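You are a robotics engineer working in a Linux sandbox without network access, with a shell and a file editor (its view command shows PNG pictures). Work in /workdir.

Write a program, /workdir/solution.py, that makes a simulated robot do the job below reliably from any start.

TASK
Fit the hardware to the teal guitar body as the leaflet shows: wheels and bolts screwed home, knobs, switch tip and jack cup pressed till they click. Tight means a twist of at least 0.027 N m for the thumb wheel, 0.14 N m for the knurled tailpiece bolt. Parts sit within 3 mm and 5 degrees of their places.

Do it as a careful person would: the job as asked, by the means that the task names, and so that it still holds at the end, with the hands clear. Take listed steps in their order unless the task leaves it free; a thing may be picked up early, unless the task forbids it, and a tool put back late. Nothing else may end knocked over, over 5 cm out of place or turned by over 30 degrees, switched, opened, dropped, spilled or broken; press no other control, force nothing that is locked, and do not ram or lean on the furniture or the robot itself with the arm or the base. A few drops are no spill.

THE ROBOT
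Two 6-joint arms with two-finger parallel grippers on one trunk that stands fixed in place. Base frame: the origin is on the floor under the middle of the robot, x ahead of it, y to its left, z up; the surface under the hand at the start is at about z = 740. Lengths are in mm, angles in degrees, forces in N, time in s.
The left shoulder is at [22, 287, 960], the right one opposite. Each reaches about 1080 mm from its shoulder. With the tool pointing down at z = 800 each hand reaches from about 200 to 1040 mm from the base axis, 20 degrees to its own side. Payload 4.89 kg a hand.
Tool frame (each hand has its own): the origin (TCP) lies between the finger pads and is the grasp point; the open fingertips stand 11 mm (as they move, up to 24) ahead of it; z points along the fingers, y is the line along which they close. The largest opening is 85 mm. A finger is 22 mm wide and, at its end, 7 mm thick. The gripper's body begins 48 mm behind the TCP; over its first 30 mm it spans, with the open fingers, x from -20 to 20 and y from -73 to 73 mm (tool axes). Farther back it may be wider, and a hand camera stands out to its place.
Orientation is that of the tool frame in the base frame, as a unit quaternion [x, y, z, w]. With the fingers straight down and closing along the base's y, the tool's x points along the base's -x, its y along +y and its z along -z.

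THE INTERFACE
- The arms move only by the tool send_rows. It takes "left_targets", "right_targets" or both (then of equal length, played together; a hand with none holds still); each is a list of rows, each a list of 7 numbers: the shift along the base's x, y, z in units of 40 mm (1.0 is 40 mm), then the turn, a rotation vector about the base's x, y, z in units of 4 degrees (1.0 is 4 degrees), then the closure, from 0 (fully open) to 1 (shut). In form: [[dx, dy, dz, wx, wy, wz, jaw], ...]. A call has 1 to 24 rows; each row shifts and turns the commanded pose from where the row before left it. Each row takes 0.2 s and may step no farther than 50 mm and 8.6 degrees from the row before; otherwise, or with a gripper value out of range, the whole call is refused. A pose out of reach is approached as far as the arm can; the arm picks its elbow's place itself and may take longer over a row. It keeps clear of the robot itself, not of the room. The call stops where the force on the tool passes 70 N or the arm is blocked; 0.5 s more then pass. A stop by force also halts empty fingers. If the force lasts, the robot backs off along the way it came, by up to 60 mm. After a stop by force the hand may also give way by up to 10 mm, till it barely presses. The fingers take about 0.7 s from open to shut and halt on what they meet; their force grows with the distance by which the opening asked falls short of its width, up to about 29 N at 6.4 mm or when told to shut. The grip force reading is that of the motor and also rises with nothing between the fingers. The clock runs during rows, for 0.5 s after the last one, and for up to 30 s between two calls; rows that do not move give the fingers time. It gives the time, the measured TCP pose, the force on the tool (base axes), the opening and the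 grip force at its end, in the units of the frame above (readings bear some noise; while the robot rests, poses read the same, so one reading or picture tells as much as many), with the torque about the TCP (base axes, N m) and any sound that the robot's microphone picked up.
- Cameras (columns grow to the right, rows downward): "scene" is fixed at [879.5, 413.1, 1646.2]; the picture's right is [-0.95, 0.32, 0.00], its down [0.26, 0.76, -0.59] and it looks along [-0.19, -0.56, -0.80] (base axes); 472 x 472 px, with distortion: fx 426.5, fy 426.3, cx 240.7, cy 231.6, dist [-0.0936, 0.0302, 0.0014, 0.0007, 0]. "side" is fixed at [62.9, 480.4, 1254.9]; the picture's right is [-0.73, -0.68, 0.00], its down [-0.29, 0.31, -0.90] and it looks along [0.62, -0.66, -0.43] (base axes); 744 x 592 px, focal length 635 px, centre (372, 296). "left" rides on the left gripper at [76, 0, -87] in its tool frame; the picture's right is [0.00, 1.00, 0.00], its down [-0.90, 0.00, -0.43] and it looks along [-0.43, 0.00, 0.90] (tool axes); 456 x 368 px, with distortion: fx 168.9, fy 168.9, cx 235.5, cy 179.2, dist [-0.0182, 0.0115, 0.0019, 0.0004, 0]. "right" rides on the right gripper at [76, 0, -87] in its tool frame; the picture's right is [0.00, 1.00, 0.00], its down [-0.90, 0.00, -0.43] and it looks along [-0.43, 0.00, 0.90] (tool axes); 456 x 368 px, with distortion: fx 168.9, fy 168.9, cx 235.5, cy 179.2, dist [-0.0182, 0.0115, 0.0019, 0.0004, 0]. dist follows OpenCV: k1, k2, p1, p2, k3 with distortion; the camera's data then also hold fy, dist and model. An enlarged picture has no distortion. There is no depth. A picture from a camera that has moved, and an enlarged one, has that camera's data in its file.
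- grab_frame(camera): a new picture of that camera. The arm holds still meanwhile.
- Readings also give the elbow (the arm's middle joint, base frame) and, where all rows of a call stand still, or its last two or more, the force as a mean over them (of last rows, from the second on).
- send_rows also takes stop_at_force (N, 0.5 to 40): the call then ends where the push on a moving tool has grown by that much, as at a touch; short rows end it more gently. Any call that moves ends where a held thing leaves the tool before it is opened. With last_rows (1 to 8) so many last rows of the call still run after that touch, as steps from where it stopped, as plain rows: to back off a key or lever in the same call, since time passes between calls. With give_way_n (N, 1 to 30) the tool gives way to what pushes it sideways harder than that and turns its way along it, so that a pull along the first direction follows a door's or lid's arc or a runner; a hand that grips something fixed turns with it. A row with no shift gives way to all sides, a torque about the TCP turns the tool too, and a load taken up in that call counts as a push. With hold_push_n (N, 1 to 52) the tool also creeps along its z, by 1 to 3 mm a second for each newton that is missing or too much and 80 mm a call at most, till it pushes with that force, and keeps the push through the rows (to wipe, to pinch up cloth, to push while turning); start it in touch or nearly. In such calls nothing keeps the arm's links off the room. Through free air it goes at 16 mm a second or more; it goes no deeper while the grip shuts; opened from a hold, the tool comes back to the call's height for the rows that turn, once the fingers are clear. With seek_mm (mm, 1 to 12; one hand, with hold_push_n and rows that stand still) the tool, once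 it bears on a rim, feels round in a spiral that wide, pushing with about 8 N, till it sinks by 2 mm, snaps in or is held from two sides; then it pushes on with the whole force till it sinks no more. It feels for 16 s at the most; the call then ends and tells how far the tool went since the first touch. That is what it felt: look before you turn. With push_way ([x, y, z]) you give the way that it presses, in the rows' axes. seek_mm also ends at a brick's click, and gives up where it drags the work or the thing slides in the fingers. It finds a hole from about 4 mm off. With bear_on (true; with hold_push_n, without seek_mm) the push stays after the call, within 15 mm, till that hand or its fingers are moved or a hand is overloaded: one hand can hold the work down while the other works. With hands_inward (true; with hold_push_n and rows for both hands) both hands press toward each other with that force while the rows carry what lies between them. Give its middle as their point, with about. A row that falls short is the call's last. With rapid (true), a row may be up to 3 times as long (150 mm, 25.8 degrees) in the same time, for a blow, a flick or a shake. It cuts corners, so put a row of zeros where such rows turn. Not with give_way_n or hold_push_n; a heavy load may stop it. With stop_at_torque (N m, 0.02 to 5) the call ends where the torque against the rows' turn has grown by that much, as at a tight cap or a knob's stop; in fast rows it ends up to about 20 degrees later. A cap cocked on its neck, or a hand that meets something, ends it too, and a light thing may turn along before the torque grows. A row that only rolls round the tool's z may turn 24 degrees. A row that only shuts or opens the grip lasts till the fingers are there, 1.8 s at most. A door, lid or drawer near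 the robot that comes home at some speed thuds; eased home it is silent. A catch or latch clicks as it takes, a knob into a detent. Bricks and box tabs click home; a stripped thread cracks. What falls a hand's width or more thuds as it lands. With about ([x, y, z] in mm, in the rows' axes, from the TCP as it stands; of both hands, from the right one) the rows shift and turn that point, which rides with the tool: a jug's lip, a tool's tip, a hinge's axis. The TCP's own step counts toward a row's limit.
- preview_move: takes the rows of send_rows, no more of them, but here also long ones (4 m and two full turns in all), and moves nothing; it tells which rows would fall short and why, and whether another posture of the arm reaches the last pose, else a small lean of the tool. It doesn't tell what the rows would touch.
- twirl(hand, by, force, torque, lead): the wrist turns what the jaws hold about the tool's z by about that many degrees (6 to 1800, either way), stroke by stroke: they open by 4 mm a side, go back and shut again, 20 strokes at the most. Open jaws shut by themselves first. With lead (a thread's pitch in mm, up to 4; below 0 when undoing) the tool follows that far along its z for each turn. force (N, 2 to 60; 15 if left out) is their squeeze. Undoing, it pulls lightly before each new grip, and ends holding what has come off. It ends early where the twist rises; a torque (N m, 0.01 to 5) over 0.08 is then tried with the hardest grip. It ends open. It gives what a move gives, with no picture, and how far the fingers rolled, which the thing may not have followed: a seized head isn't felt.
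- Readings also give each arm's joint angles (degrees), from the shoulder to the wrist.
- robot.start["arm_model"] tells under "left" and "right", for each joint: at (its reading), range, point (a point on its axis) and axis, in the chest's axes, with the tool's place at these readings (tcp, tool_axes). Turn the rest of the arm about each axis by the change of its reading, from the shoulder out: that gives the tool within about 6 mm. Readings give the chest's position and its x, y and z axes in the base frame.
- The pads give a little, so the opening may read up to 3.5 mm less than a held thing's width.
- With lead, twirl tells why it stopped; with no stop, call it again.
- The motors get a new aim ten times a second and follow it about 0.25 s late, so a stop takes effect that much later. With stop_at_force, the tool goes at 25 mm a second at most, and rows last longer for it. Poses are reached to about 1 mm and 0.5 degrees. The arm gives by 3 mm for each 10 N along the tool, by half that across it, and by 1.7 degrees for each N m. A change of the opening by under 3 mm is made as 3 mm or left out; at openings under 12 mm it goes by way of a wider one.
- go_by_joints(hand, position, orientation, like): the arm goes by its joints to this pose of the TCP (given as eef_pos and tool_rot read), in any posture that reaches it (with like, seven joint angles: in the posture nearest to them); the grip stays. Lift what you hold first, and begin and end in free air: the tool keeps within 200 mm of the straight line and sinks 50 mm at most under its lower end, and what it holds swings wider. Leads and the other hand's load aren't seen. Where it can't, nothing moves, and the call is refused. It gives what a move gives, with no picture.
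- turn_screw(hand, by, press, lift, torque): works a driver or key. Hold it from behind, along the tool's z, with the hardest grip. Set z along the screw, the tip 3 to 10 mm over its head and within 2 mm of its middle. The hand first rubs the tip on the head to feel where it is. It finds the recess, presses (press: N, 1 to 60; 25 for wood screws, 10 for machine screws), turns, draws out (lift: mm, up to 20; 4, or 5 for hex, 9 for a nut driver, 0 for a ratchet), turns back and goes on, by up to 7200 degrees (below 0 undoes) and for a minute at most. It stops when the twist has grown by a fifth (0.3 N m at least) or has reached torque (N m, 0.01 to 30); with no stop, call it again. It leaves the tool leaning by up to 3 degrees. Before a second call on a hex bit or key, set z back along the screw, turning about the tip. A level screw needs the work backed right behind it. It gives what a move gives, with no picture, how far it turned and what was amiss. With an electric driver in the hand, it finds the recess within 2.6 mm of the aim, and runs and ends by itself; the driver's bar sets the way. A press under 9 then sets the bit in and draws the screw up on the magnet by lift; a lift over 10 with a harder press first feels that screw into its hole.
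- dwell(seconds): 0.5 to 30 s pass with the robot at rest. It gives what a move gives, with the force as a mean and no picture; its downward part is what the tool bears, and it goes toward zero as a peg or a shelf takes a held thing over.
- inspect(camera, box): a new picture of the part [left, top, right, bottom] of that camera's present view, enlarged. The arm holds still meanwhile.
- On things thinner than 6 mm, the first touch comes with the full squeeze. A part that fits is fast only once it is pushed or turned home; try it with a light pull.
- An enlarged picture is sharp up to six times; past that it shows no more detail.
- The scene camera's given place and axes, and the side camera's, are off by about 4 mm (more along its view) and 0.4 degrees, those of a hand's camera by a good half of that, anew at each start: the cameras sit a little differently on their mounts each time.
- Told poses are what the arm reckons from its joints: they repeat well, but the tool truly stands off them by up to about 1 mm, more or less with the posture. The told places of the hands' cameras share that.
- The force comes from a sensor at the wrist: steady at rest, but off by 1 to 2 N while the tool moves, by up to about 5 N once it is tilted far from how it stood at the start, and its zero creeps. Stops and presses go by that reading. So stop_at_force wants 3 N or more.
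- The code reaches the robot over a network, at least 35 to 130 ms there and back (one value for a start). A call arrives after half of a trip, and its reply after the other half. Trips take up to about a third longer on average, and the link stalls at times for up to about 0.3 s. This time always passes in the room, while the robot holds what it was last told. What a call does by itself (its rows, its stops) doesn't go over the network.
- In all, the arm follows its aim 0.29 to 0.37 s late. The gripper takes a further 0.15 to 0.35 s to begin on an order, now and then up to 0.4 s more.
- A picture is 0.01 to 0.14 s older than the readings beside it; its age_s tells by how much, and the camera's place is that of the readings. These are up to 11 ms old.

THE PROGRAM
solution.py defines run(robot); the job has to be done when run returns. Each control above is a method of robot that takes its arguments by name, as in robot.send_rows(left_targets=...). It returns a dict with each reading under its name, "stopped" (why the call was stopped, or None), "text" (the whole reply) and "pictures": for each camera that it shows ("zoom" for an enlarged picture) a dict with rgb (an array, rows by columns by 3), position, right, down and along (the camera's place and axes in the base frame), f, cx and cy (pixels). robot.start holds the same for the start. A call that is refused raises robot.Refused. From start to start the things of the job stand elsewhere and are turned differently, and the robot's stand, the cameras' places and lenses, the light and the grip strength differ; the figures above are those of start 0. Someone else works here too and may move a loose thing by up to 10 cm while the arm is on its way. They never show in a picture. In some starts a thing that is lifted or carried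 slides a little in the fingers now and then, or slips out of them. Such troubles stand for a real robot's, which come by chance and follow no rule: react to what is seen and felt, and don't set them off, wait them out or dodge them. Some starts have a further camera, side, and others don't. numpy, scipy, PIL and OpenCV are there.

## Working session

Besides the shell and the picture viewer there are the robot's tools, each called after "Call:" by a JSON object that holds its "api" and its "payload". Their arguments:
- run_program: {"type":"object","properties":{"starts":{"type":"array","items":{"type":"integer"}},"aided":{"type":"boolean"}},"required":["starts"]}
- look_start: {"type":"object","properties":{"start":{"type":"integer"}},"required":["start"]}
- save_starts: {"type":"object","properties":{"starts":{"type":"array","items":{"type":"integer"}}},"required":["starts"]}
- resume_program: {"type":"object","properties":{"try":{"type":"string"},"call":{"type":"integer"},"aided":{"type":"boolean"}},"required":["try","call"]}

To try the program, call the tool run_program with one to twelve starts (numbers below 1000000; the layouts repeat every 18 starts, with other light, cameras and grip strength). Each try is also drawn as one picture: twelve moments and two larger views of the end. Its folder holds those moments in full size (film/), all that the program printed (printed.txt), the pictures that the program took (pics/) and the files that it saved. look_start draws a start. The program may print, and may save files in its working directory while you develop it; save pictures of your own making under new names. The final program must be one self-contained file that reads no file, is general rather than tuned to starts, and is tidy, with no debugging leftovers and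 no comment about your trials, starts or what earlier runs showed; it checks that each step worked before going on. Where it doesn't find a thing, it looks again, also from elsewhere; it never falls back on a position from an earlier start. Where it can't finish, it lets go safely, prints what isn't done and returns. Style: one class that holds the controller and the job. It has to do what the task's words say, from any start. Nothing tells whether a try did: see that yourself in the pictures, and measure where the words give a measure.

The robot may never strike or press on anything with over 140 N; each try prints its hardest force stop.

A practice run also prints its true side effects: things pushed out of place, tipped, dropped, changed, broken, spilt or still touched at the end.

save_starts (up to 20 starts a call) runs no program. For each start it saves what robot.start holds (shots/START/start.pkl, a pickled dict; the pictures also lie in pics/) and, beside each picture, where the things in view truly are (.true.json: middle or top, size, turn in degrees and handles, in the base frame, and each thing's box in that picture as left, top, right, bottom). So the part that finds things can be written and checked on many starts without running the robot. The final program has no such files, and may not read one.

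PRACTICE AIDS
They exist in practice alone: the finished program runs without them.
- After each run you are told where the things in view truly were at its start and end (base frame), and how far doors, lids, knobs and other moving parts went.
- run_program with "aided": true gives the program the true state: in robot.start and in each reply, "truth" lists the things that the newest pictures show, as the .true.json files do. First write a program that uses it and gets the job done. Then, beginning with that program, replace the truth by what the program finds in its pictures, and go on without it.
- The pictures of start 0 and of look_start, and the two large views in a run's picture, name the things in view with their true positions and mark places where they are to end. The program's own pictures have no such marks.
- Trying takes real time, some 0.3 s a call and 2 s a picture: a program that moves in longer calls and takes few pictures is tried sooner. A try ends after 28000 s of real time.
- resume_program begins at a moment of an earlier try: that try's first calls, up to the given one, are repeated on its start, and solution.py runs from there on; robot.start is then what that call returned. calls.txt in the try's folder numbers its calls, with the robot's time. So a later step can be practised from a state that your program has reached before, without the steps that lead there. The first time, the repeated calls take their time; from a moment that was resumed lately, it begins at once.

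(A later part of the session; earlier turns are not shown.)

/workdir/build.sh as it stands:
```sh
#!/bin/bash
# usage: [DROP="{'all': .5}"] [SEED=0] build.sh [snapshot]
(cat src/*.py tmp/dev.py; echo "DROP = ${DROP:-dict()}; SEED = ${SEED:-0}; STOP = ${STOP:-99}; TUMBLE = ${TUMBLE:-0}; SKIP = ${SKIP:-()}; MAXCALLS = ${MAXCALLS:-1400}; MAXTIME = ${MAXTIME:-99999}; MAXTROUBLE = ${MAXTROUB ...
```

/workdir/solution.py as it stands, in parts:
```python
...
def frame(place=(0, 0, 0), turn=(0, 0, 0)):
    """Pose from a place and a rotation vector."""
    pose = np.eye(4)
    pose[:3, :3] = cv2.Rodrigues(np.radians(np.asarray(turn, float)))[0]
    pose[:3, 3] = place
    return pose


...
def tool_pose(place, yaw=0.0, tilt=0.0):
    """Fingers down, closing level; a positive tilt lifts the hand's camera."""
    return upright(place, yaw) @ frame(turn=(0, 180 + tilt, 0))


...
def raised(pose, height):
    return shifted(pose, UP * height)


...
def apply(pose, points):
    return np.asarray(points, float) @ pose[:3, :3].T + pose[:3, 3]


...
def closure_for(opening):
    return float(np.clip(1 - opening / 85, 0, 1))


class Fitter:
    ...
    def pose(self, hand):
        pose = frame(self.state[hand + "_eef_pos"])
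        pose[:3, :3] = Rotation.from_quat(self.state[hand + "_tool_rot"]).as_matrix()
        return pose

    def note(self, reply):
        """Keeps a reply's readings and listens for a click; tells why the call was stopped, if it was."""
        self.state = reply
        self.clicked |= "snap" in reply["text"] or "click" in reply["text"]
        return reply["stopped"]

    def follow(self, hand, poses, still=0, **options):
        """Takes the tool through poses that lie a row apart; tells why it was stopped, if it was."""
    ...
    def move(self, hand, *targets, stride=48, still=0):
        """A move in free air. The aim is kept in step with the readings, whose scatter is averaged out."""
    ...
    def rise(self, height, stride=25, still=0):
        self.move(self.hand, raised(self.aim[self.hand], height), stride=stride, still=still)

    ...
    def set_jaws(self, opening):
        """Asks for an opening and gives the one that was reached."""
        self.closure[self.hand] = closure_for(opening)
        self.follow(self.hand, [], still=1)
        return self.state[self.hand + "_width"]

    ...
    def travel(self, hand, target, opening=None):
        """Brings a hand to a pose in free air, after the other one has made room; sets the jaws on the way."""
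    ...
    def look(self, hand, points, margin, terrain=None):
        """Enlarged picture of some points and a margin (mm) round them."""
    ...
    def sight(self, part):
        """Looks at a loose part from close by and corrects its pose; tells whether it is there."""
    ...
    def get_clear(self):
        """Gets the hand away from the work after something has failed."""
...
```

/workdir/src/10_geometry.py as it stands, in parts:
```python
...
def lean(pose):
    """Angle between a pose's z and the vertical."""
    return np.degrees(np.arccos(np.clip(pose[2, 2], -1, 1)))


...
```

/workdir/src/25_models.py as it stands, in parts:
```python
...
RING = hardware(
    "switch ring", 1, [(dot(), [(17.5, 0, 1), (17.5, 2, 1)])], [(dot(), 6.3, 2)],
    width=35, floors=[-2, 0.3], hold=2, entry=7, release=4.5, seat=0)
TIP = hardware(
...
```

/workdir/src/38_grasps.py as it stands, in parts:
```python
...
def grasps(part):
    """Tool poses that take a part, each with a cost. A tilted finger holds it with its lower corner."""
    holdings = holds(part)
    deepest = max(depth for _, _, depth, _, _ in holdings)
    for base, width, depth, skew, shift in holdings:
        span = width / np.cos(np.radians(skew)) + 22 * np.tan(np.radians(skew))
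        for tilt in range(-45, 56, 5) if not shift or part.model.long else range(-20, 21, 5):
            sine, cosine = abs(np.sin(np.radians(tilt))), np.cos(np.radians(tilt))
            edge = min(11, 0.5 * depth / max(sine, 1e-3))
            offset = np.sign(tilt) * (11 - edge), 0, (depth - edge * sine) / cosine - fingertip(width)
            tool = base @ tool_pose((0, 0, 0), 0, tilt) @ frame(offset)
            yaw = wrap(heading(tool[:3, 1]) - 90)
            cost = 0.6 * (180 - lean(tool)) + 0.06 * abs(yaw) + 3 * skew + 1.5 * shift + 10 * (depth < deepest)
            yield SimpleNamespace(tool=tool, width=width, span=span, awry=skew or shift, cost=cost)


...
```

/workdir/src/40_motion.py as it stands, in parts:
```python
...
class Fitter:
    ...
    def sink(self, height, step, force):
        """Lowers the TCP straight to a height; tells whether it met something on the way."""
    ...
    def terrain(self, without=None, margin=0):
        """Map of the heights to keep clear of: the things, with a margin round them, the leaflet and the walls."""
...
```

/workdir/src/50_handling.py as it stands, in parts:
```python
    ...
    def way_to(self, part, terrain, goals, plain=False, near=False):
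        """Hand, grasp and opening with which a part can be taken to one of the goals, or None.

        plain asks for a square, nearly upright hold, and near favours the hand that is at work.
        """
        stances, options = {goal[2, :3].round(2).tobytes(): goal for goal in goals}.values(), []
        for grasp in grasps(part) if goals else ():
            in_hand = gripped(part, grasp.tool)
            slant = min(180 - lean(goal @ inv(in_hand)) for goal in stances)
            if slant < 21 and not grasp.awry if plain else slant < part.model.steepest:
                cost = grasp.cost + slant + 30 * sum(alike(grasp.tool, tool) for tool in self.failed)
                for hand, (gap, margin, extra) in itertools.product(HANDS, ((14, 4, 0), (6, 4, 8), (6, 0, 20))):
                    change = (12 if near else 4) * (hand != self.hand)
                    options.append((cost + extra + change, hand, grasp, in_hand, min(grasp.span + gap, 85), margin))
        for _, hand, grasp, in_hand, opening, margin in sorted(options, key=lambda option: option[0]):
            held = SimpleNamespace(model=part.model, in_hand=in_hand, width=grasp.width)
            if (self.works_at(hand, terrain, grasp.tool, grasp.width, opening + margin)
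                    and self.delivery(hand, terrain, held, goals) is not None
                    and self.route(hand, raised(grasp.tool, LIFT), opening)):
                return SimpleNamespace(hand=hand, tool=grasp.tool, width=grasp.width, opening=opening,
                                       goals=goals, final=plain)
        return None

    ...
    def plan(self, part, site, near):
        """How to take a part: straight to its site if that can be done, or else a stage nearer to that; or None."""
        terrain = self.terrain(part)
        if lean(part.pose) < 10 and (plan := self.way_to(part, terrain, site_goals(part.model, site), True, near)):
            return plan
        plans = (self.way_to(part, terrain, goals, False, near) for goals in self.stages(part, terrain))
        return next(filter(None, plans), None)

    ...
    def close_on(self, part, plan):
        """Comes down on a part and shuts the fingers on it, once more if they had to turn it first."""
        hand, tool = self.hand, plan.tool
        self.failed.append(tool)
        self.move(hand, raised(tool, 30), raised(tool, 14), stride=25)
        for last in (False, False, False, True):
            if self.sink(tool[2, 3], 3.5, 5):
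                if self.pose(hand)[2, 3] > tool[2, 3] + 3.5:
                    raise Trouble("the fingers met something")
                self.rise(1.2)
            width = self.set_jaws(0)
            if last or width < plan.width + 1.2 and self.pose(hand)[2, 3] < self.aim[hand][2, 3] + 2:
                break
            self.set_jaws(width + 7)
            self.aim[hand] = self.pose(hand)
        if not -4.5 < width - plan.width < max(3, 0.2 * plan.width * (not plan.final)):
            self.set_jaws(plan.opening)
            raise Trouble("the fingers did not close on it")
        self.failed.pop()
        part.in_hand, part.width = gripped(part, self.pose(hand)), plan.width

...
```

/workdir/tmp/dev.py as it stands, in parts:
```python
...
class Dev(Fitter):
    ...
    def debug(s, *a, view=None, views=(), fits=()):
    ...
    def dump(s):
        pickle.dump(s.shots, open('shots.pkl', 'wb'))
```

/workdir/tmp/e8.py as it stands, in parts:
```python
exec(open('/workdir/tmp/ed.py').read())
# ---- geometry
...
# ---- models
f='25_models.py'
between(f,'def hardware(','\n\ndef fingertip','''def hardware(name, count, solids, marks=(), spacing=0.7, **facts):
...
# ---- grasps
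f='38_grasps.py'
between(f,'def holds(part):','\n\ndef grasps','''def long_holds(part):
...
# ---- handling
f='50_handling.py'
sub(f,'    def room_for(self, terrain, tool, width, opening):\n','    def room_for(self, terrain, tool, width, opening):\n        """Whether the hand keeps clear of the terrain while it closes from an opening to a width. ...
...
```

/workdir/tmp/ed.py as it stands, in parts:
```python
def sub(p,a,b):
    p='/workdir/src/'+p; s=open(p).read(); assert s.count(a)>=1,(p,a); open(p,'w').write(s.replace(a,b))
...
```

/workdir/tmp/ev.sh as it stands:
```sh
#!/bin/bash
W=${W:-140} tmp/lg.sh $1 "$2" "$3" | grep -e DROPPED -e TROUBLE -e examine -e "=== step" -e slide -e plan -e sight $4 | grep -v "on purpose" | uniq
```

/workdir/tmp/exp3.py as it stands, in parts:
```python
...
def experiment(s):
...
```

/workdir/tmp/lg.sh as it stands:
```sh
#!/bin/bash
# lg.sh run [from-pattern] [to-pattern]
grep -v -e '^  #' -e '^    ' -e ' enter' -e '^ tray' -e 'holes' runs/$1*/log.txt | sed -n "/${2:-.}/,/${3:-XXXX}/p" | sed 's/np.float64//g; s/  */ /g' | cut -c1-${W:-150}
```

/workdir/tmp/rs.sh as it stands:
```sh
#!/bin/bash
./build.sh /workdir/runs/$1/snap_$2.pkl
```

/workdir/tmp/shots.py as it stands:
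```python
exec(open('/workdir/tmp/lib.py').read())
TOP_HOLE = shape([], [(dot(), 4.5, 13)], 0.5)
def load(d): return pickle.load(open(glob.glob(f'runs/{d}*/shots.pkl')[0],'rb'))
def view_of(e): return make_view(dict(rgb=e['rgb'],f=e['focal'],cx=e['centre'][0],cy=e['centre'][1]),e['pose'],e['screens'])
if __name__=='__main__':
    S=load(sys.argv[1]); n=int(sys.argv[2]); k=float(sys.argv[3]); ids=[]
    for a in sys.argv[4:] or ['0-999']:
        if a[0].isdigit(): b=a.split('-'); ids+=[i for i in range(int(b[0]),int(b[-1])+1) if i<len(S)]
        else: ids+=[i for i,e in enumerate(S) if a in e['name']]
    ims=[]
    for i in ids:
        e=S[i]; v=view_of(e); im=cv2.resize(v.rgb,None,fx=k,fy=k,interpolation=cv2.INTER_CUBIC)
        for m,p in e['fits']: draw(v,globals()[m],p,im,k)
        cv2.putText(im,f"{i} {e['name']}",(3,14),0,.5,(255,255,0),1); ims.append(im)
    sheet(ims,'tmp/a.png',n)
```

```bash
cd /workdir && grep -h -B6 "sight switch ring" runs/0*/log.txt | grep plan | sed 's/  */ /g' | awk '{print $(NF-3), $(NF-2), $(NF-1)}' | sort | uniq -c; grep -c "DROPPED.*ring" runs/*/log.txt | grep -v ":0"; grep -h -A14 "sight switch ring" runs/033_start234/log.txt | cut -c1-170; grep -h "hold switch ring" runs/03[23]*/log.txt
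```

```text
      1 143.17 784.62] 49.0
      1 144.3 784.77] 49.0
      1 145. 784.4] 49.0
      1 145.61 784.62] 49.0
      1 44.73 784.64] 49.0
      1 44.89 784.72] 49.0
      1 784.44] 49.0 True
      1 784.55] 49.0 True
      1 784.58] 49.0 True
      1 784.61] 49.0 True
      2 784.62] 49.0 True
      1 784.66] 49.0 True
      4 784.67] 49.0 True
      1 784.69] 49.0 True
      3 784.76] 49.0 True
      2 784.78] 49.0 True
      1 784.8 ] 49.0
      2 784.81] 49.0 True
      2 784.83] 49.0 True
      1 784.84] 49.0 True
      1 784.87] 49.0 True
      3 ] 49.0 True
runs/022_start81/log.txt:1
[79] sight switch ring [-1.46 -0.17  0.36] 0.0 0.89
  #662 t1099/1 r 2  [681.5, 145.0, 799.4] [29.9, -0.1, 0.2] F[0.0, 0.3, 0.3] Tz0.0 w49.2 g0.2 
  #663 t1101/2 r 5 {'stop_at_force': 5} [681.4, 145.2, 785.1] [29.9, -0.1, 0.2] F[-0.3, 0.9, 0.5] Tz0.01 w49.2 g0.1 
  #664 t1103/3 r 1  [681.4, 145.2, 785.1] [29.9, -0.1, 0.2] F[-0.1, 0.7, 0.5] Tz0.0 w34.8 g37.0 
  #665 t1104/3 r 4  [681.5, 145.3, 809.5] [29.9, -0.1, 0.2] F[-0.5, 0.6, -0.6] Tz0.0 w34.8 g36.7 
  #666 t1110/10 r 24  [805.5, -319.9, 845.3] [-0.1, -0.2, 0.0] F[-0.1, 0.8, 0.6] Tz-0.01 w34.8 g35.9 
  #667 t1110/1 r 1  [805.5, -319.7, 845.4] [-0.1, -0.2, 0.1] F[-0.1, 1.0, 0.7] Tz-0.01 w34.8 g37.1 
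    off [ 0.76  0.3  -0.15] [ 0.11 -0.17 -0.06]
    slid [ 0.14  0.11 -0.12] [ 0.65 -0.41 -0.  ] 0.8 0.8
[80] hold switch ring [ 0.14  0.11 -0.12] [ 0.65 -0.41 -0.  ] 0.8
[81] site [0.24 0.26 0.04] -0.0 0.67
  #670 t1113/2 r 3  [793.0, -319.7, 815.8] [-0.1, 0.3, -0.7] F[-0.6, 0.4, 0.2] Tz0.0 w34.8 g37.0 
  #671 t1114/3 r 5 {'stop_at_force': 4} [793.2, -319.8, 808.6] [-0.1, 0.5, -0.7] F[0.3, 1.5, 0.4] Tz0.01 w34.8 g36.9 
 foot switch ring 2.93
  #672 t1116/2 r 1  [793.2, -319.8, 808.6] [-0.1, 0.5, -0.7] F[0.2, 1.6, 0.2] Tz0.0 w40.8 g0.1 
[88] hold switch ring [0.24 0.39 3.15] [ 1.31 -1.65  0.  ] 0.84
[76] hold switch ring [ 0.01  0.17 -0.26] [-0.12 -0.19  0.  ] 0.83
[74] hold switch ring [ 0.09  0.21 -0.18] [-0.68 -0.22 -0.  ] 0.9
[88] hold switch ring [-0.08  0.09  0.01] [ 0.57 -0.52 -0.  ] 0.79
[102] hold switch ring [ 0.1  -0.04 -0.34] [ 0.3  -0.17 -0.  ] 0.85
[78] hold switch ring [ 0.24  0.06 -0.12] [-0.72 -0.22 -0.  ] 0.86
[76] hold switch ring [ 0.11 -0.14 -0.  ] [ 0.65 -0.38  0.  ] 0.82
[80] hold switch ring [ 0.17 -0.14 -0.05] [-1.   -0.18  0.01] 0.83
[82] hold switch ring [ 0.21  0.1  -0.45] [ 0.42 -0.16  0.  ] 0.8
[72] hold switch ring [-0.06  0.09  2.51] [-0.95 -0.68  0.  ] 0.89
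[92] hold switch ring [ 0.22  0.18 -0.01] [ 1.   -0.28 -0.  ] 0.86
[80] hold switch ring [ 0.14  0.11 -0.12] [ 0.65 -0.41 -0.  ] 0.8
[73] hold switch ring [ 0.23  0.12 -0.18] [ 0.36 -0.23 -0.  ] 0.86
[86] hold switch ring [ 0.31  0.02 -0.21] [ 0.99 -0.06  0.  ] 0.87
[88] hold switch ring [ 0.14  0.15 -0.07] [-0.28 -0.29 -0.  ] 0.79
[78] hold switch ring [ 0.31  0.02 -0.52] [-0.09 -0.09 -0.  ] 0.86
[78] hold switch ring [ 0.04  0.27 -0.31] [ 1.22 -0.25  0.  ] 0.84
[84] hold switch ring [-0.18  0.21  0.14] [ 0.92 -0.2  -0.  ] 0.88
[78] hold switch ring [ 0.39  0.06 -0.02] [ 0.98 -0.13 -0.  ] 0.86
[92] hold switch ring [ 0.16 -0.04  0.11] [ 1.03 -0.29  0.  ] 0.87
[203] hold switch ring [ 0.1   0.05 -0.24] [-0.7  -0.23 -0.  ] 0.86
[90] hold switch ring [ 0.03  0.24 -0.17] [ 1.42 -0.14  0.  ] 0.79
[89] hold switch ring [ 0.27 -0.03 -0.14] [ 0.33 -0.2   0.  ] 0.87
```

```bash
cd /workdir && grep -h "DROPPED" runs/*/log.txt | sed 's/\[.*//; s/^ *//' | sort | uniq -c; grep "=== step" runs/033_start244/log.txt runs/033_start234/log.txt | grep -e ring -e orange -e "bolt"; tmp/ev.sh 022_start81 "step switch ring" | head -20
```

```text
      2 DROPPED black knob 
      5 DROPPED bridge 
      1 DROPPED orange knob 
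     15 DROPPED pickup 
      1 DROPPED switch ring 
      1 DROPPED switch tip 
      3 DROPPED tailpiece 
      2 DROPPED tailpiece bolt 
     11 DROPPED thumb wheel 
      2 DROPPED tumbling bridge 
      5 DROPPED tumbling pickup 
      3 DROPPED tumbling tailpiece 
      2 DROPPED tumbling thumb wheel 
runs/033_start244/log.txt: === step tailpiece bolt 0 call 382
runs/033_start244/log.txt: === step tailpiece bolt 0 call 486
runs/033_start244/log.txt: === step orange knob 0 call 590
runs/033_start244/log.txt: === step orange knob 0 call 611
runs/033_start244/log.txt: === step switch ring 0 call 684
runs/033_start234/log.txt: === step tailpiece bolt 0 call 351
runs/033_start234/log.txt: === step tailpiece bolt 0 call 463
runs/033_start234/log.txt: === step orange knob 0 call 580
runs/033_start234/log.txt: === step orange knob 0 call 601
runs/033_start234/log.txt: === step switch ring 0 call 658
 === step switch ring 0 call 810
 plan right [0. 0. 0.] [731.92 95.36 784.67] 49.0 True 0.0
[150] sight switch ring [-0.35 -0.19 0.15] 0.0 [(0.89)]
 DROPPED switch ring [759.4 -10.3 848. ]
 === step switch ring 1 call 817
```

```bash
cd /workdir && rm -rf tmp/src_035 && cp -r src tmp/src_035 && python - <<'E'
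exec(open('tmp/ed.py').read())
sub('25_models.py','floors=[-2, 0.3]','floors=[-2, 1.2]')
sub('38_grasps.py','yield SimpleNamespace(tool=tool, width=width, span=span, awry=skew or shift, cost=cost)','yield SimpleNamespace(tool=tool, width=width, depth=depth, span=span, awry=skew or shift, cost=cost)')
sub('50_handling.py','''                return SimpleNamespace(hand=hand, tool=grasp.tool, width=grasp.width, opening=opening,
                                       goals=goals, final=plain)
''','''                return SimpleNamespace(**vars(grasp), hand=hand, opening=opening, goals=goals, final=plain)
''')
sub('50_handling.py','''        """Comes down on a part and shuts the fingers on it, once more if they had to turn it first."""
''','''        """Comes down on a part and shuts the fingers on it, once more if they had to turn it first.

        For a very shallow hold, the fingers go on down till they touch what the part lies on.
        """
''')
sub('50_handling.py','if self.sink(tool[2, 3], 3.5, 5):','if self.sink(tool[2, 3] - 5 * (plan.depth < 1), 3.5, 5):')
sub('50_handling.py','''        terrain = self.terrain(part)
        if lean(part.pose) < 10 and (plan :=''','''        terrain, direct = self.terrain(part), lean(part.pose) < (45 if part.model is RING else 10)
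        if direct and (plan :=''')
E
DROP="{'all': 1}" TUMBLE=0 MAXCALLS=500 MAXTROUBLE=7 tmp/rs.sh 033_start244 684
```

```text
(no output)
```

Call:
{"api": "resume_program", "payload": {"try": "033_start244", "call": 684}}

```text
start 244: the program ran to its end; ended at 1508 s after 202 calls; force stops 0; side effects: none; picture: runs/036_start244/film.png
truly, at the start (base frame, mm): cream pickup middle [744.0, -493.0, 754.0], turned -126.0 degrees; cream pickup middle [850.0, -497.0, 754.0], turned 167.0 degrees; six-saddle bridge middle [590.0, -465.0, 746.0], turned 123.0 degrees; tailpiece middle [609.0, -539.0, 746.0], turned -79.0 degrees; cream switch ring middle [682.0, 145.0, 765.0], turned -90.0 degrees; thumb wheel middle [730.0, 170.0, 766.0], turned -90.0 degrees; knurled tailpiece bolt middle [845.0, 170.0, 758.0], turned -90.0 degrees; orange ribbed knob middle [610.0, 163.0, 748.0], turned -13.0 degrees; black ribbed knob middle [517.0, 28.0, 748.0], turned -92.0 degrees; thumb wheel middle [730.0, 120.0, 766.0], turned -90.0 degrees; knurled tailpiece bolt middle [845.0, 120.0, 758.0], turned -90.0 degrees; orange ribbed knob middle [595.0, 103.0, 748.0], turned -1.0 degrees; black ribbed knob middle [853.0, 233.0, 748.0], turned -18.0 degrees; cream switch tip middle [785.0, 170.0, 765.0], turned -90.0 degrees; jack cup middle [785.0, 120.0, 759.0], turned -90.0 degrees; black lead middle [619.0, 316.0, 743.0]
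truly, at the end (base frame, mm): cream pickup middle [710.0, -162.0, 783.0], turned -90.0 degrees; cream pickup middle [710.0, -258.0, 783.0], turned 90.0 degrees; six-saddle bridge middle [710.0, -120.0, 799.0], turned 90.0 degrees; tailpiece middle [710.0, -74.0, 791.0], turned -90.0 degrees; cream switch ring middle [651.0, 78.0, 741.0], turned 84.0 degrees; thumb wheel middle [747.0, -120.0, 790.0], turned -90.0 degrees; knurled tailpiece bolt middle [751.0, -74.0, 791.0], turned -108.0 degrees; orange ribbed knob middle [585.0, -95.0, 796.0], turned -14.0 degrees; black ribbed knob middle [625.0, -62.0, 796.0], turned -93.0 degrees; thumb wheel middle [673.0, -120.0, 790.0], turned -90.0 degrees; knurled tailpiece bolt middle [669.0, -74.0, 791.0], turned -107.0 degrees; orange ribbed knob middle [612.0, -140.0, 796.0], turned -2.0 degrees; black ribbed knob middle [598.0, -17.0, 796.0], turned -16.0 degrees; cream switch tip middle [785.0, 170.0, 765.0], turned -90.0 degrees; jack cup middle [785.0, 120.0, 759.0], turned -90.0 degrees; black lead middle [619.0, 316.0, 743.0]
T switch ring the fingers did not close on it
T switch ring the fingers did not close on it
T switch ring the fingers did not close on it
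T switch ring the fingers did not close on it
T switch ring the fingers did not close on it
T switch ring the fingers did not close on it
T switch ring the fingers did not close on it
stop after 12
```

```bash
cd /workdir && tmp/ev.sh 036_start244 | head -40; grep -A13 "sight switch ring" runs/036_start244/log.txt | cut -c1-175 | sed -n '15,75p'; python tmp/shots.py 036_start244 4 0.9 sight
```

```text
 === step switch ring 0 call 684
 plan right [0. 0. 0.] [681.51 145.01 784.67] 49.0 True 0.0
[0] sight switch ring [ 0.61 -0.24 0.16] 0.0 0.94
 DROPPED switch ring [692.9 104.7 846.9]
 === step switch ring 1 call 692
[5] examine switch ring [679.22 74.42 741.1 ] 0.0 0.77 0.86 1.82
 plan right [-90. 0. 0.] [679.22 74.42 763.7 ] 49.0 True 0.0
[6] sight switch ring [ 0.46 -0.45 0.46] 0.0 0.88
 TROUBLE the fingers did not close on it
 === step switch ring 2 call 718
[11] examine switch ring [673.93 74.32 741.46] 0.0 0.75 0.85 1.83
 plan right [-75. -10. 0.] [675.15 69.73 765.63] 49.0 True 0.0
[12] sight switch ring [ 0.56 -0.16 0.02] 0.0 0.89
 TROUBLE the fingers did not close on it
 === step switch ring 3 call 746
[17] examine switch ring [660.96 74.99 741.37] 0.0 0.77 0.87 1.81
 plan right [-90. 0. 0.] [660.96 74.99 763.97] 49.0 True 0.0
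[18] sight switch ring [ 0.61 -0.23 0.03] 0.0 0.9
 TROUBLE the fingers did not close on it
 === step switch ring 4 call 774
[23] examine switch ring [660.78 75.28 741.22] 0.0 0.77 0.86 1.81
 plan right [-75. 0. 0.] [660.78 75.28 763.82] 41.0 True 0.0
[24] sight switch ring [ 0.53 -0.41 0.11] 0.0 0.88
 TROUBLE the fingers did not close on it
 === step switch ring 5 call 802
[29] examine switch ring [665.07 76.41 740.83] 0.0 0.79 0.87 1.83
 plan right [75. -5. 0.] [666.22 80.72 764.31] 49.0 True 0.0
[30] sight switch ring [ 0.5 -0.42 0.26] 0.0 0.8
 TROUBLE the fingers did not close on it
 === step switch ring 6 call 830
[35] examine switch ring [651.84 78.27 741.12] 0.0 0.77 0.86 1.86
 plan right [-90. 0. 0.] [651.84 78.27 763.72] 49.0 True 0.0
[36] sight switch ring [ 0.72 -0.35 0.18] 0.0 0.88
 TROUBLE the fingers did not close on it
 === step switch ring 7 call 858
[41] examine switch ring [649.12 79.17 741.13] 0.0 0.7 0.78 1.87
 plan right [75. -5. 0.] [650.27 83.49 764.6 ] 49.0 True 0.0
[42] sight switch ring [ 0.5 -0.51 0.21] 0.0 0.85
 TROUBLE the fingers did not close on it
--
[6] sight switch ring [ 0.46 -0.45  0.46] 0.0 0.88
  #27 t1189/2 r 2  [679.7, 74.3, 778.4] [-90.0, -0.2, -0.1] F[-0.3, 0.2, 0.8] Tz0.03 w49.1 g0.0 
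  #28 t1191/2 r 6 {'stop_at_force': 5} [679.6, 74.2, 761.1] [-90.0, -0.2, 0.0] F[-0.2, 0.3, 3.2] Tz0.03 w49.1 g0.1 
  #29 t1193/3 r 1  [680.1, 74.3, 765.9] [-89.9, 0.1, 0.2] F[-1.0, -0.6, 13.7] Tz0.02 w0.0 g25.8 
  #30 t1195/4 r 1  [679.9, 74.3, 766.3] [-89.9, 0.1, 0.2] F[-0.3, 0.2, 2.8] Tz0.02 w5.6 g0.0 
  #31 t1196/2 r 3 {'stop_at_force': 5} [679.8, 74.2, 766.3] [-89.9, -0.0, 0.2] F[-0.4, -0.2, 2.2] Tz0.01 w5.6 g0.2 stopped in row 2 (rightF's lin
  #32 t1197/2 r 1  [679.5, 73.7, 767.2] [-89.9, 0.1, 0.2] F[0.1, 0.8, 0.8] Tz0.02 w5.6 g0.1 
  #33 t1198/1 r 1  [679.5, 73.8, 767.3] [-89.9, 0.1, 0.2] F[0.1, 0.6, 1.0] Tz0.02 w0.0 g28.5 
  #34 t1200/1 r 1  [679.5, 73.8, 767.3] [-89.9, 0.1, 0.2] F[-0.1, 0.8, 0.8] Tz0.01 w49.1 g0.0 
 TROUBLE the fingers did not close on it
 === step switch ring 2 call 718
  #35 t1201/1 r 3  [679.2, 73.6, 806.9] [-89.9, 0.1, 0.2] F[0.0, 0.6, 0.0] Tz0.03 w49.1 g0.2 
  #36 t1202/1 r 1  [679.2, 73.6, 814.9] [-89.9, 0.1, 0.2] F[-0.8, 0.5, 0.5] Tz0.02 w49.1 g0.0 
  #37 t1206/5 r 16  [737.3, -173.6, 1094.7] [-0.1, -0.3, -0.2] F[-0.4, 0.4, 0.6] Tz0.02 w85.1 g0.1 
--
[12] sight switch ring [ 0.56 -0.16  0.02] 0.0 0.89
  #54 t1238/1 r 2  [675.8, 69.4, 779.4] [-74.9, -9.8, 0.0] F[0.2, 0.3, 1.0] Tz0.02 w49.1 g0.0 
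  #55 t1240/3 r 6 {'stop_at_force': 5} [676.2, 69.6, 762.8] [-74.9, -9.9, -0.1] F[0.1, 0.2, 1.7] Tz0.01 w49.7 g0.5 stopped in row 6 (rightF's lin
  #56 t1241/1 r 1  [676.2, 69.6, 763.9] [-74.9, -9.8, 0.0] F[0.4, 0.3, 0.8] Tz0.01 w49.1 g0.1 
  #57 t1243/2 r 1  [676.9, 70.1, 767.2] [-75.0, -9.9, 0.3] F[1.2, -0.1, 7.4] Tz0.0 w0.0 g26.0 
  #58 t1245/3 r 1  [676.7, 70.2, 767.6] [-74.9, -9.8, 0.2] F[0.2, 0.4, 3.4] Tz-0.01 w5.9 g0.0 
  #59 t1246/2 r 2 {'stop_at_force': 5} [676.7, 70.2, 767.6] [-74.9, -9.8, 0.3] F[0.4, 0.5, 2.3] Tz-0.02 w6.5 g0.2 stopped in row 2 (rightF's lin
  #60 t1247/2 r 1  [675.6, 70.2, 768.6] [-75.0, -10.2, 0.0] F[-0.1, 0.7, 1.2] Tz0.01 w5.9 g0.1 
  #61 t1248/1 r 1  [675.6, 70.1, 768.6] [-75.0, -10.2, 0.0] F[0.1, 0.9, 1.2] Tz-0.01 w0.0 g26.9 
  #62 t1250/1 r 1  [675.6, 70.1, 768.6] [-75.0, -10.2, 0.0] F[-0.1, 0.9, 1.1] Tz0.0 w49.1 g0.0 
 TROUBLE the fingers did not close on it
 === step switch ring 3 call 746
  #63 t1251/1 r 3  [676.1, 69.7, 808.9] [-75.0, -10.2, 0.1] F[0.4, -0.2, 0.4] Tz-0.01 w49.1 g0.0 
  #64 t1252/1 r 1  [676.0, 69.9, 816.5] [-75.0, -10.2, 0.1] F[0.3, -0.4, 1.0] Tz0.0 w49.1 g0.0 
--
[18] sight switch ring [ 0.61 -0.23  0.03] 0.0 0.9
  #82 t1290/2 r 2  [661.2, 74.4, 778.2] [-90.2, -0.3, 0.0] F[0.3, 0.4, 0.9] Tz0.03 w48.8 g0.1 
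  #83 t1292/2 r 6 {'stop_at_force': 5} [661.5, 74.4, 761.0] [-90.2, -0.3, 0.0] F[0.7, 0.4, 0.8] Tz0.04 w48.8 g0.0 stopped in row 6 (rightF's lin
  #84 t1293/1 r 1  [661.4, 74.4, 762.1] [-90.2, -0.3, 0.0] F[-0.1, 0.3, 0.7] Tz0.03 w48.8 g0.0 
  #85 t1294/3 r 1  [661.5, 74.6, 765.8] [-90.2, -0.1, 0.1] F[-0.9, -0.5, 8.0] Tz0.01 w0.0 g26.0 
  #86 t1296/4 r 1  [661.4, 74.5, 766.2] [-90.2, -0.1, -0.1] F[0.5, 0.2, 3.5] Tz0.02 w6.5 g0.1 
  #87 t1297/2 r 3 {'stop_at_force': 5} [661.3, 74.5, 766.2] [-90.2, -0.1, -0.1] F[-0.2, -0.2, 2.2] Tz0.01 w6.5 g0.1 stopped in row 2 (rightF's lin
  #88 t1298/1 r 1  [662.2, 74.3, 767.0] [-90.2, -0.1, -0.1] F[-0.3, -0.3, 0.4] Tz-0.01 w6.5 g0.0 
  #89 t1300/2 r 1  [662.2, 74.3, 767.0] [-90.2, -0.1, -0.1] F[-0.2, -0.2, 0.5] Tz0.01 w0.0 g26.7 
  #90 t1301/2 r 1  [662.2, 74.3, 767.0] [-90.2, -0.1, -0.1] F[-0.3, -0.4, 0.4] Tz0.01 w49.7 g0.0 
 TROUBLE the fingers did not close on it
 === step switch ring 4 call 774
  #91 t1302/1 r 3  [662.1, 74.4, 806.7] [-90.2, -0.1, -0.1] F[-0.3, -0.5, 0.4] Tz0.01 w49.7 g0.1 
  #92 t1304/1 r 1  [662.1, 74.7, 814.6] [-90.2, -0.1, -0.1] F[-0.1, -0.1, 0.3] Tz0.01 w49.7 g0.2 
--
[24] sight switch ring [ 0.53 -0.41  0.11] 0.0 0.88
  #110 t1340/1 r 2  [661.8, 74.8, 777.9] [-74.9, 0.1, 0.1] F[0.2, 0.5, 0.8] Tz0.03 w40.9 g0.1 
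  #111 t1342/2 r 6 {'stop_at_force': 5} [662.1, 74.9, 762.3] [-74.9, 0.1, 0.1] F[-0.4, -0.1, 0.9] Tz0.03 w40.9 g0.5 stopped in row 6 (rightF's lin
  #112 t1343/1 r 1  [661.9, 74.9, 763.3] [-74.9, 0.1, 0.1] F[-0.2, 0.0, 1.0] Tz0.02 w40.9 g0.1 
  #113 t1345/3 r 1  [661.8, 74.9, 765.6] [-74.9, 0.1, 0.1] F[-1.8, -0.6, 6.6] Tz0.01 w0.0 g25.7 
  #114 t1347/3 r 1  [661.5, 74.7, 766.0] [-74.9, 0.0, 0.0] F[0.1, 0.5, 1.2] Tz0.02 w7.9 g0.1 
  #115 t1348/2 r 3 {'stop_at_force': 5} [661.6, 74.7, 766.0] [-74.9, 0.0, 0.0] F[-0.3, 0.3, 1.3] Tz0.02 w7.9 g0.0 stopped in row 3 (rightF's lin
  #116 t1349/2 r 1  [661.5, 74.9, 767.1] [-74.9, 0.0, 0.0] F[0.0, 0.7, 0.5] Tz0.01 w7.9 g0.1 
  #117 t1351/2 r 1  [661.5, 74.9, 767.1] [-74.9, 0.0, 0.0] F[-0.1, 0.9, 0.5] Tz0.01 w0.0 g29.1 
  #118 t1352/2 r 1  [661.5, 74.9, 767.1] [-74.9, 0.0, 0.0] F[-0.1, 0.9, 0.6] Tz0.01 w40.9 g0.0 
 TROUBLE the fingers did not close on it
 === step switch ring 5 call 802
  #119 t1353/2 r 3  [661.4, 74.8, 806.8] [-74.9, 0.0, 0.0] F[-0.4, 0.3, 0.5] Tz0.01 w40.9 g0.0 
  #120 t1354/1 r 1  [661.4, 74.8, 816.3] [-74.9, 0.0, 0.0] F[-0.1, 0.1, 0.0] Tz0.02 w40.9 g0.1 
--
```

View /workdir/tmp/a.png

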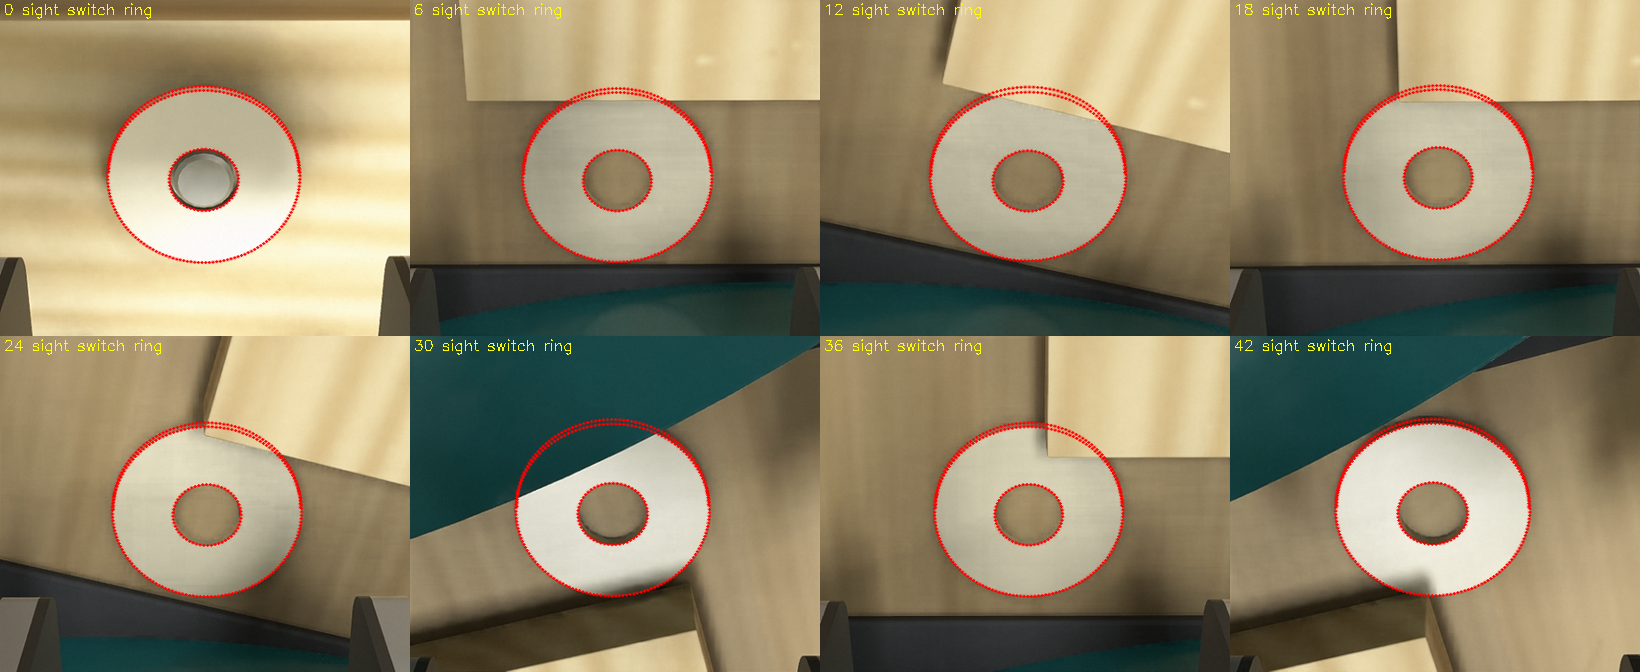

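```bash
cd /workdir && cat > tmp/x.sh <<'E'
#!/bin/bash
# x.sh run call experiment.py : dev build whose run() is the experiment
tmp/rs.sh $1 $2 && cat $3 >> solution.py && python -c "import solution"
E
chmod +x tmp/x.sh; cat > tmp/x1.py <<'E'


def run(robot):
    s = Dev(robot, RESUME)
    try:
        s.hand = h = 'right'; s.get_clear()
        part = SimpleNamespace(model=RING, pose=frame((649.5, 78.7, 740)), score=2); s.loose.append(part)
        def where():
            s.travel(h, raised(tool_pose((*part.pose[:2, 3], 762.4), -90), 45), 41); s.sight(part); part.pose[2, 3] = 740
            return tool_pose((*part.pose[:2, 3], 762.4), -90)
        def jaw_rows(openings, **o):
            s.closure[h] = closure_for(openings[-1])
            s.note(s.robot.send_rows(right_targets=[[0] * 6 + [closure_for(w)] for w in openings], **o))
        for name, first, extra, steps in (('light slow', 38, 0, (34.5, 31, 0)), ('hard', 38, 8, (0,)), ('hard slow', 38, 8, (34.5, 31, 0)), ('harder', 38, 14, (34.5, 31, 0)), ('above', 38, -0.8, (34.5, 31, 0))):
            s.debug('VARIANT', name)
            tool = where(); s.set_jaws(first); s.move(h, raised(tool, 14), stride=25, still=1); s.move(h, raised(tool, 8), still=1)
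            s.sink(757, 1.5, 3)
            s.follow(h, [raised(s.aim[h], -extra * k / 3) for k in (1, 2, 3)], still=2)
            for w in steps:
                if s.set_jaws(w) < 30: break
            if s.state[h + '_width'] > 30:
                s.follow(h, [raised(s.aim[h], (extra + 12) * k / 6) for k in range(1, 7)], still=2)
                s.debug('LIFTED', s.state[h + '_width'], view=s.look(h, apply(s.pose(h), (0, 0, 22)), 25))
                s.sink(757, 1.5, 3)
            else:
                s.rise(extra + 5)
            s.set_jaws(41); s.rise(20)
    except Exception as e:
        import traceback
        print('CRASH', repr(e)[:100]); traceback.print_exc(file=s.robot.f)
    s.robot.f.flush(); s.dump()
E
MAXCALLS=300 tmp/x.sh 036_start244 858 tmp/x1.py; grep -n "truly\|examine" runs/036_start244/log.txt | tail -2
```

```text
199:[35] examine switch ring [651.84  78.27 741.12] 0.0 0.77 0.86 1.86
233:[41] examine switch ring [649.12  79.17 741.13] 0.0 0.7 0.78 1.87
```

Call:
{"api": "resume_program", "payload": {"try": "036_start244", "call": 858}}

```text
start 244: the program ran to its end; ended at 1547 s after 71 calls; force stops 0; side effects: none; picture: runs/037_start244/film.png
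truly, at the start (base frame, mm): cream pickup middle [744.0, -493.0, 754.0], turned -126.0 degrees; cream pickup middle [850.0, -497.0, 754.0], turned 167.0 degrees; six-saddle bridge middle [590.0, -465.0, 746.0], turned 123.0 degrees; tailpiece middle [609.0, -539.0, 746.0], turned -79.0 degrees; cream switch ring middle [682.0, 145.0, 765.0], turned -90.0 degrees; thumb wheel middle [730.0, 170.0, 766.0], turned -90.0 degrees; knurled tailpiece bolt middle [845.0, 170.0, 758.0], turned -90.0 degrees; orange ribbed knob middle [610.0, 163.0, 748.0], turned -13.0 degrees; black ribbed knob middle [517.0, 28.0, 748.0], turned -92.0 degrees; thumb wheel middle [730.0, 120.0, 766.0], turned -90.0 degrees; knurled tailpiece bolt middle [845.0, 120.0, 758.0], turned -90.0 degrees; orange ribbed knob middle [595.0, 103.0, 748.0], turned -1.0 degrees; black ribbed knob middle [853.0, 233.0, 748.0], turned -18.0 degrees; cream switch tip middle [785.0, 170.0, 765.0], turned -90.0 degrees; jack cup middle [785.0, 120.0, 759.0], turned -90.0 degrees; black lead middle [619.0, 316.0, 743.0]
truly, at the end (base frame, mm): cream pickup middle [710.0, -162.0, 783.0], turned -90.0 degrees; cream pickup middle [710.0, -258.0, 783.0], turned 90.0 degrees; six-saddle bridge middle [710.0, -120.0, 799.0], turned 90.0 degrees; tailpiece middle [710.0, -74.0, 791.0], turned -90.0 degrees; cream switch ring middle [667.0, 77.0, 741.0], turned 104.0 degrees; thumb wheel middle [747.0, -120.0, 790.0], turned -90.0 degrees; knurled tailpiece bolt middle [751.0, -74.0, 791.0], turned -108.0 degrees; orange ribbed knob middle [585.0, -95.0, 796.0], turned -14.0 degrees; black ribbed knob middle [625.0, -62.0, 796.0], turned -93.0 degrees; thumb wheel middle [673.0, -120.0, 790.0], turned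 -90.0 degrees; knurled tailpiece bolt middle [669.0, -74.0, 791.0], turned -107.0 degrees; orange ribbed knob middle [612.0, -140.0, 796.0], turned -2.0 degrees; black ribbed knob middle [598.0, -17.0, 796.0], turned -16.0 degrees; cream switch tip middle [785.0, 170.0, 765.0], turned -90.0 degrees; jack cup middle [785.0, 120.0, 759.0], turned -90.0 degrees; teal guitar body middle [710.0, -173.0, 775.0], turned -90.0 degrees
CRASH Trouble('the arm was stopped (stopped in row 1 (right hand): the held thing left the tool; the comma
```

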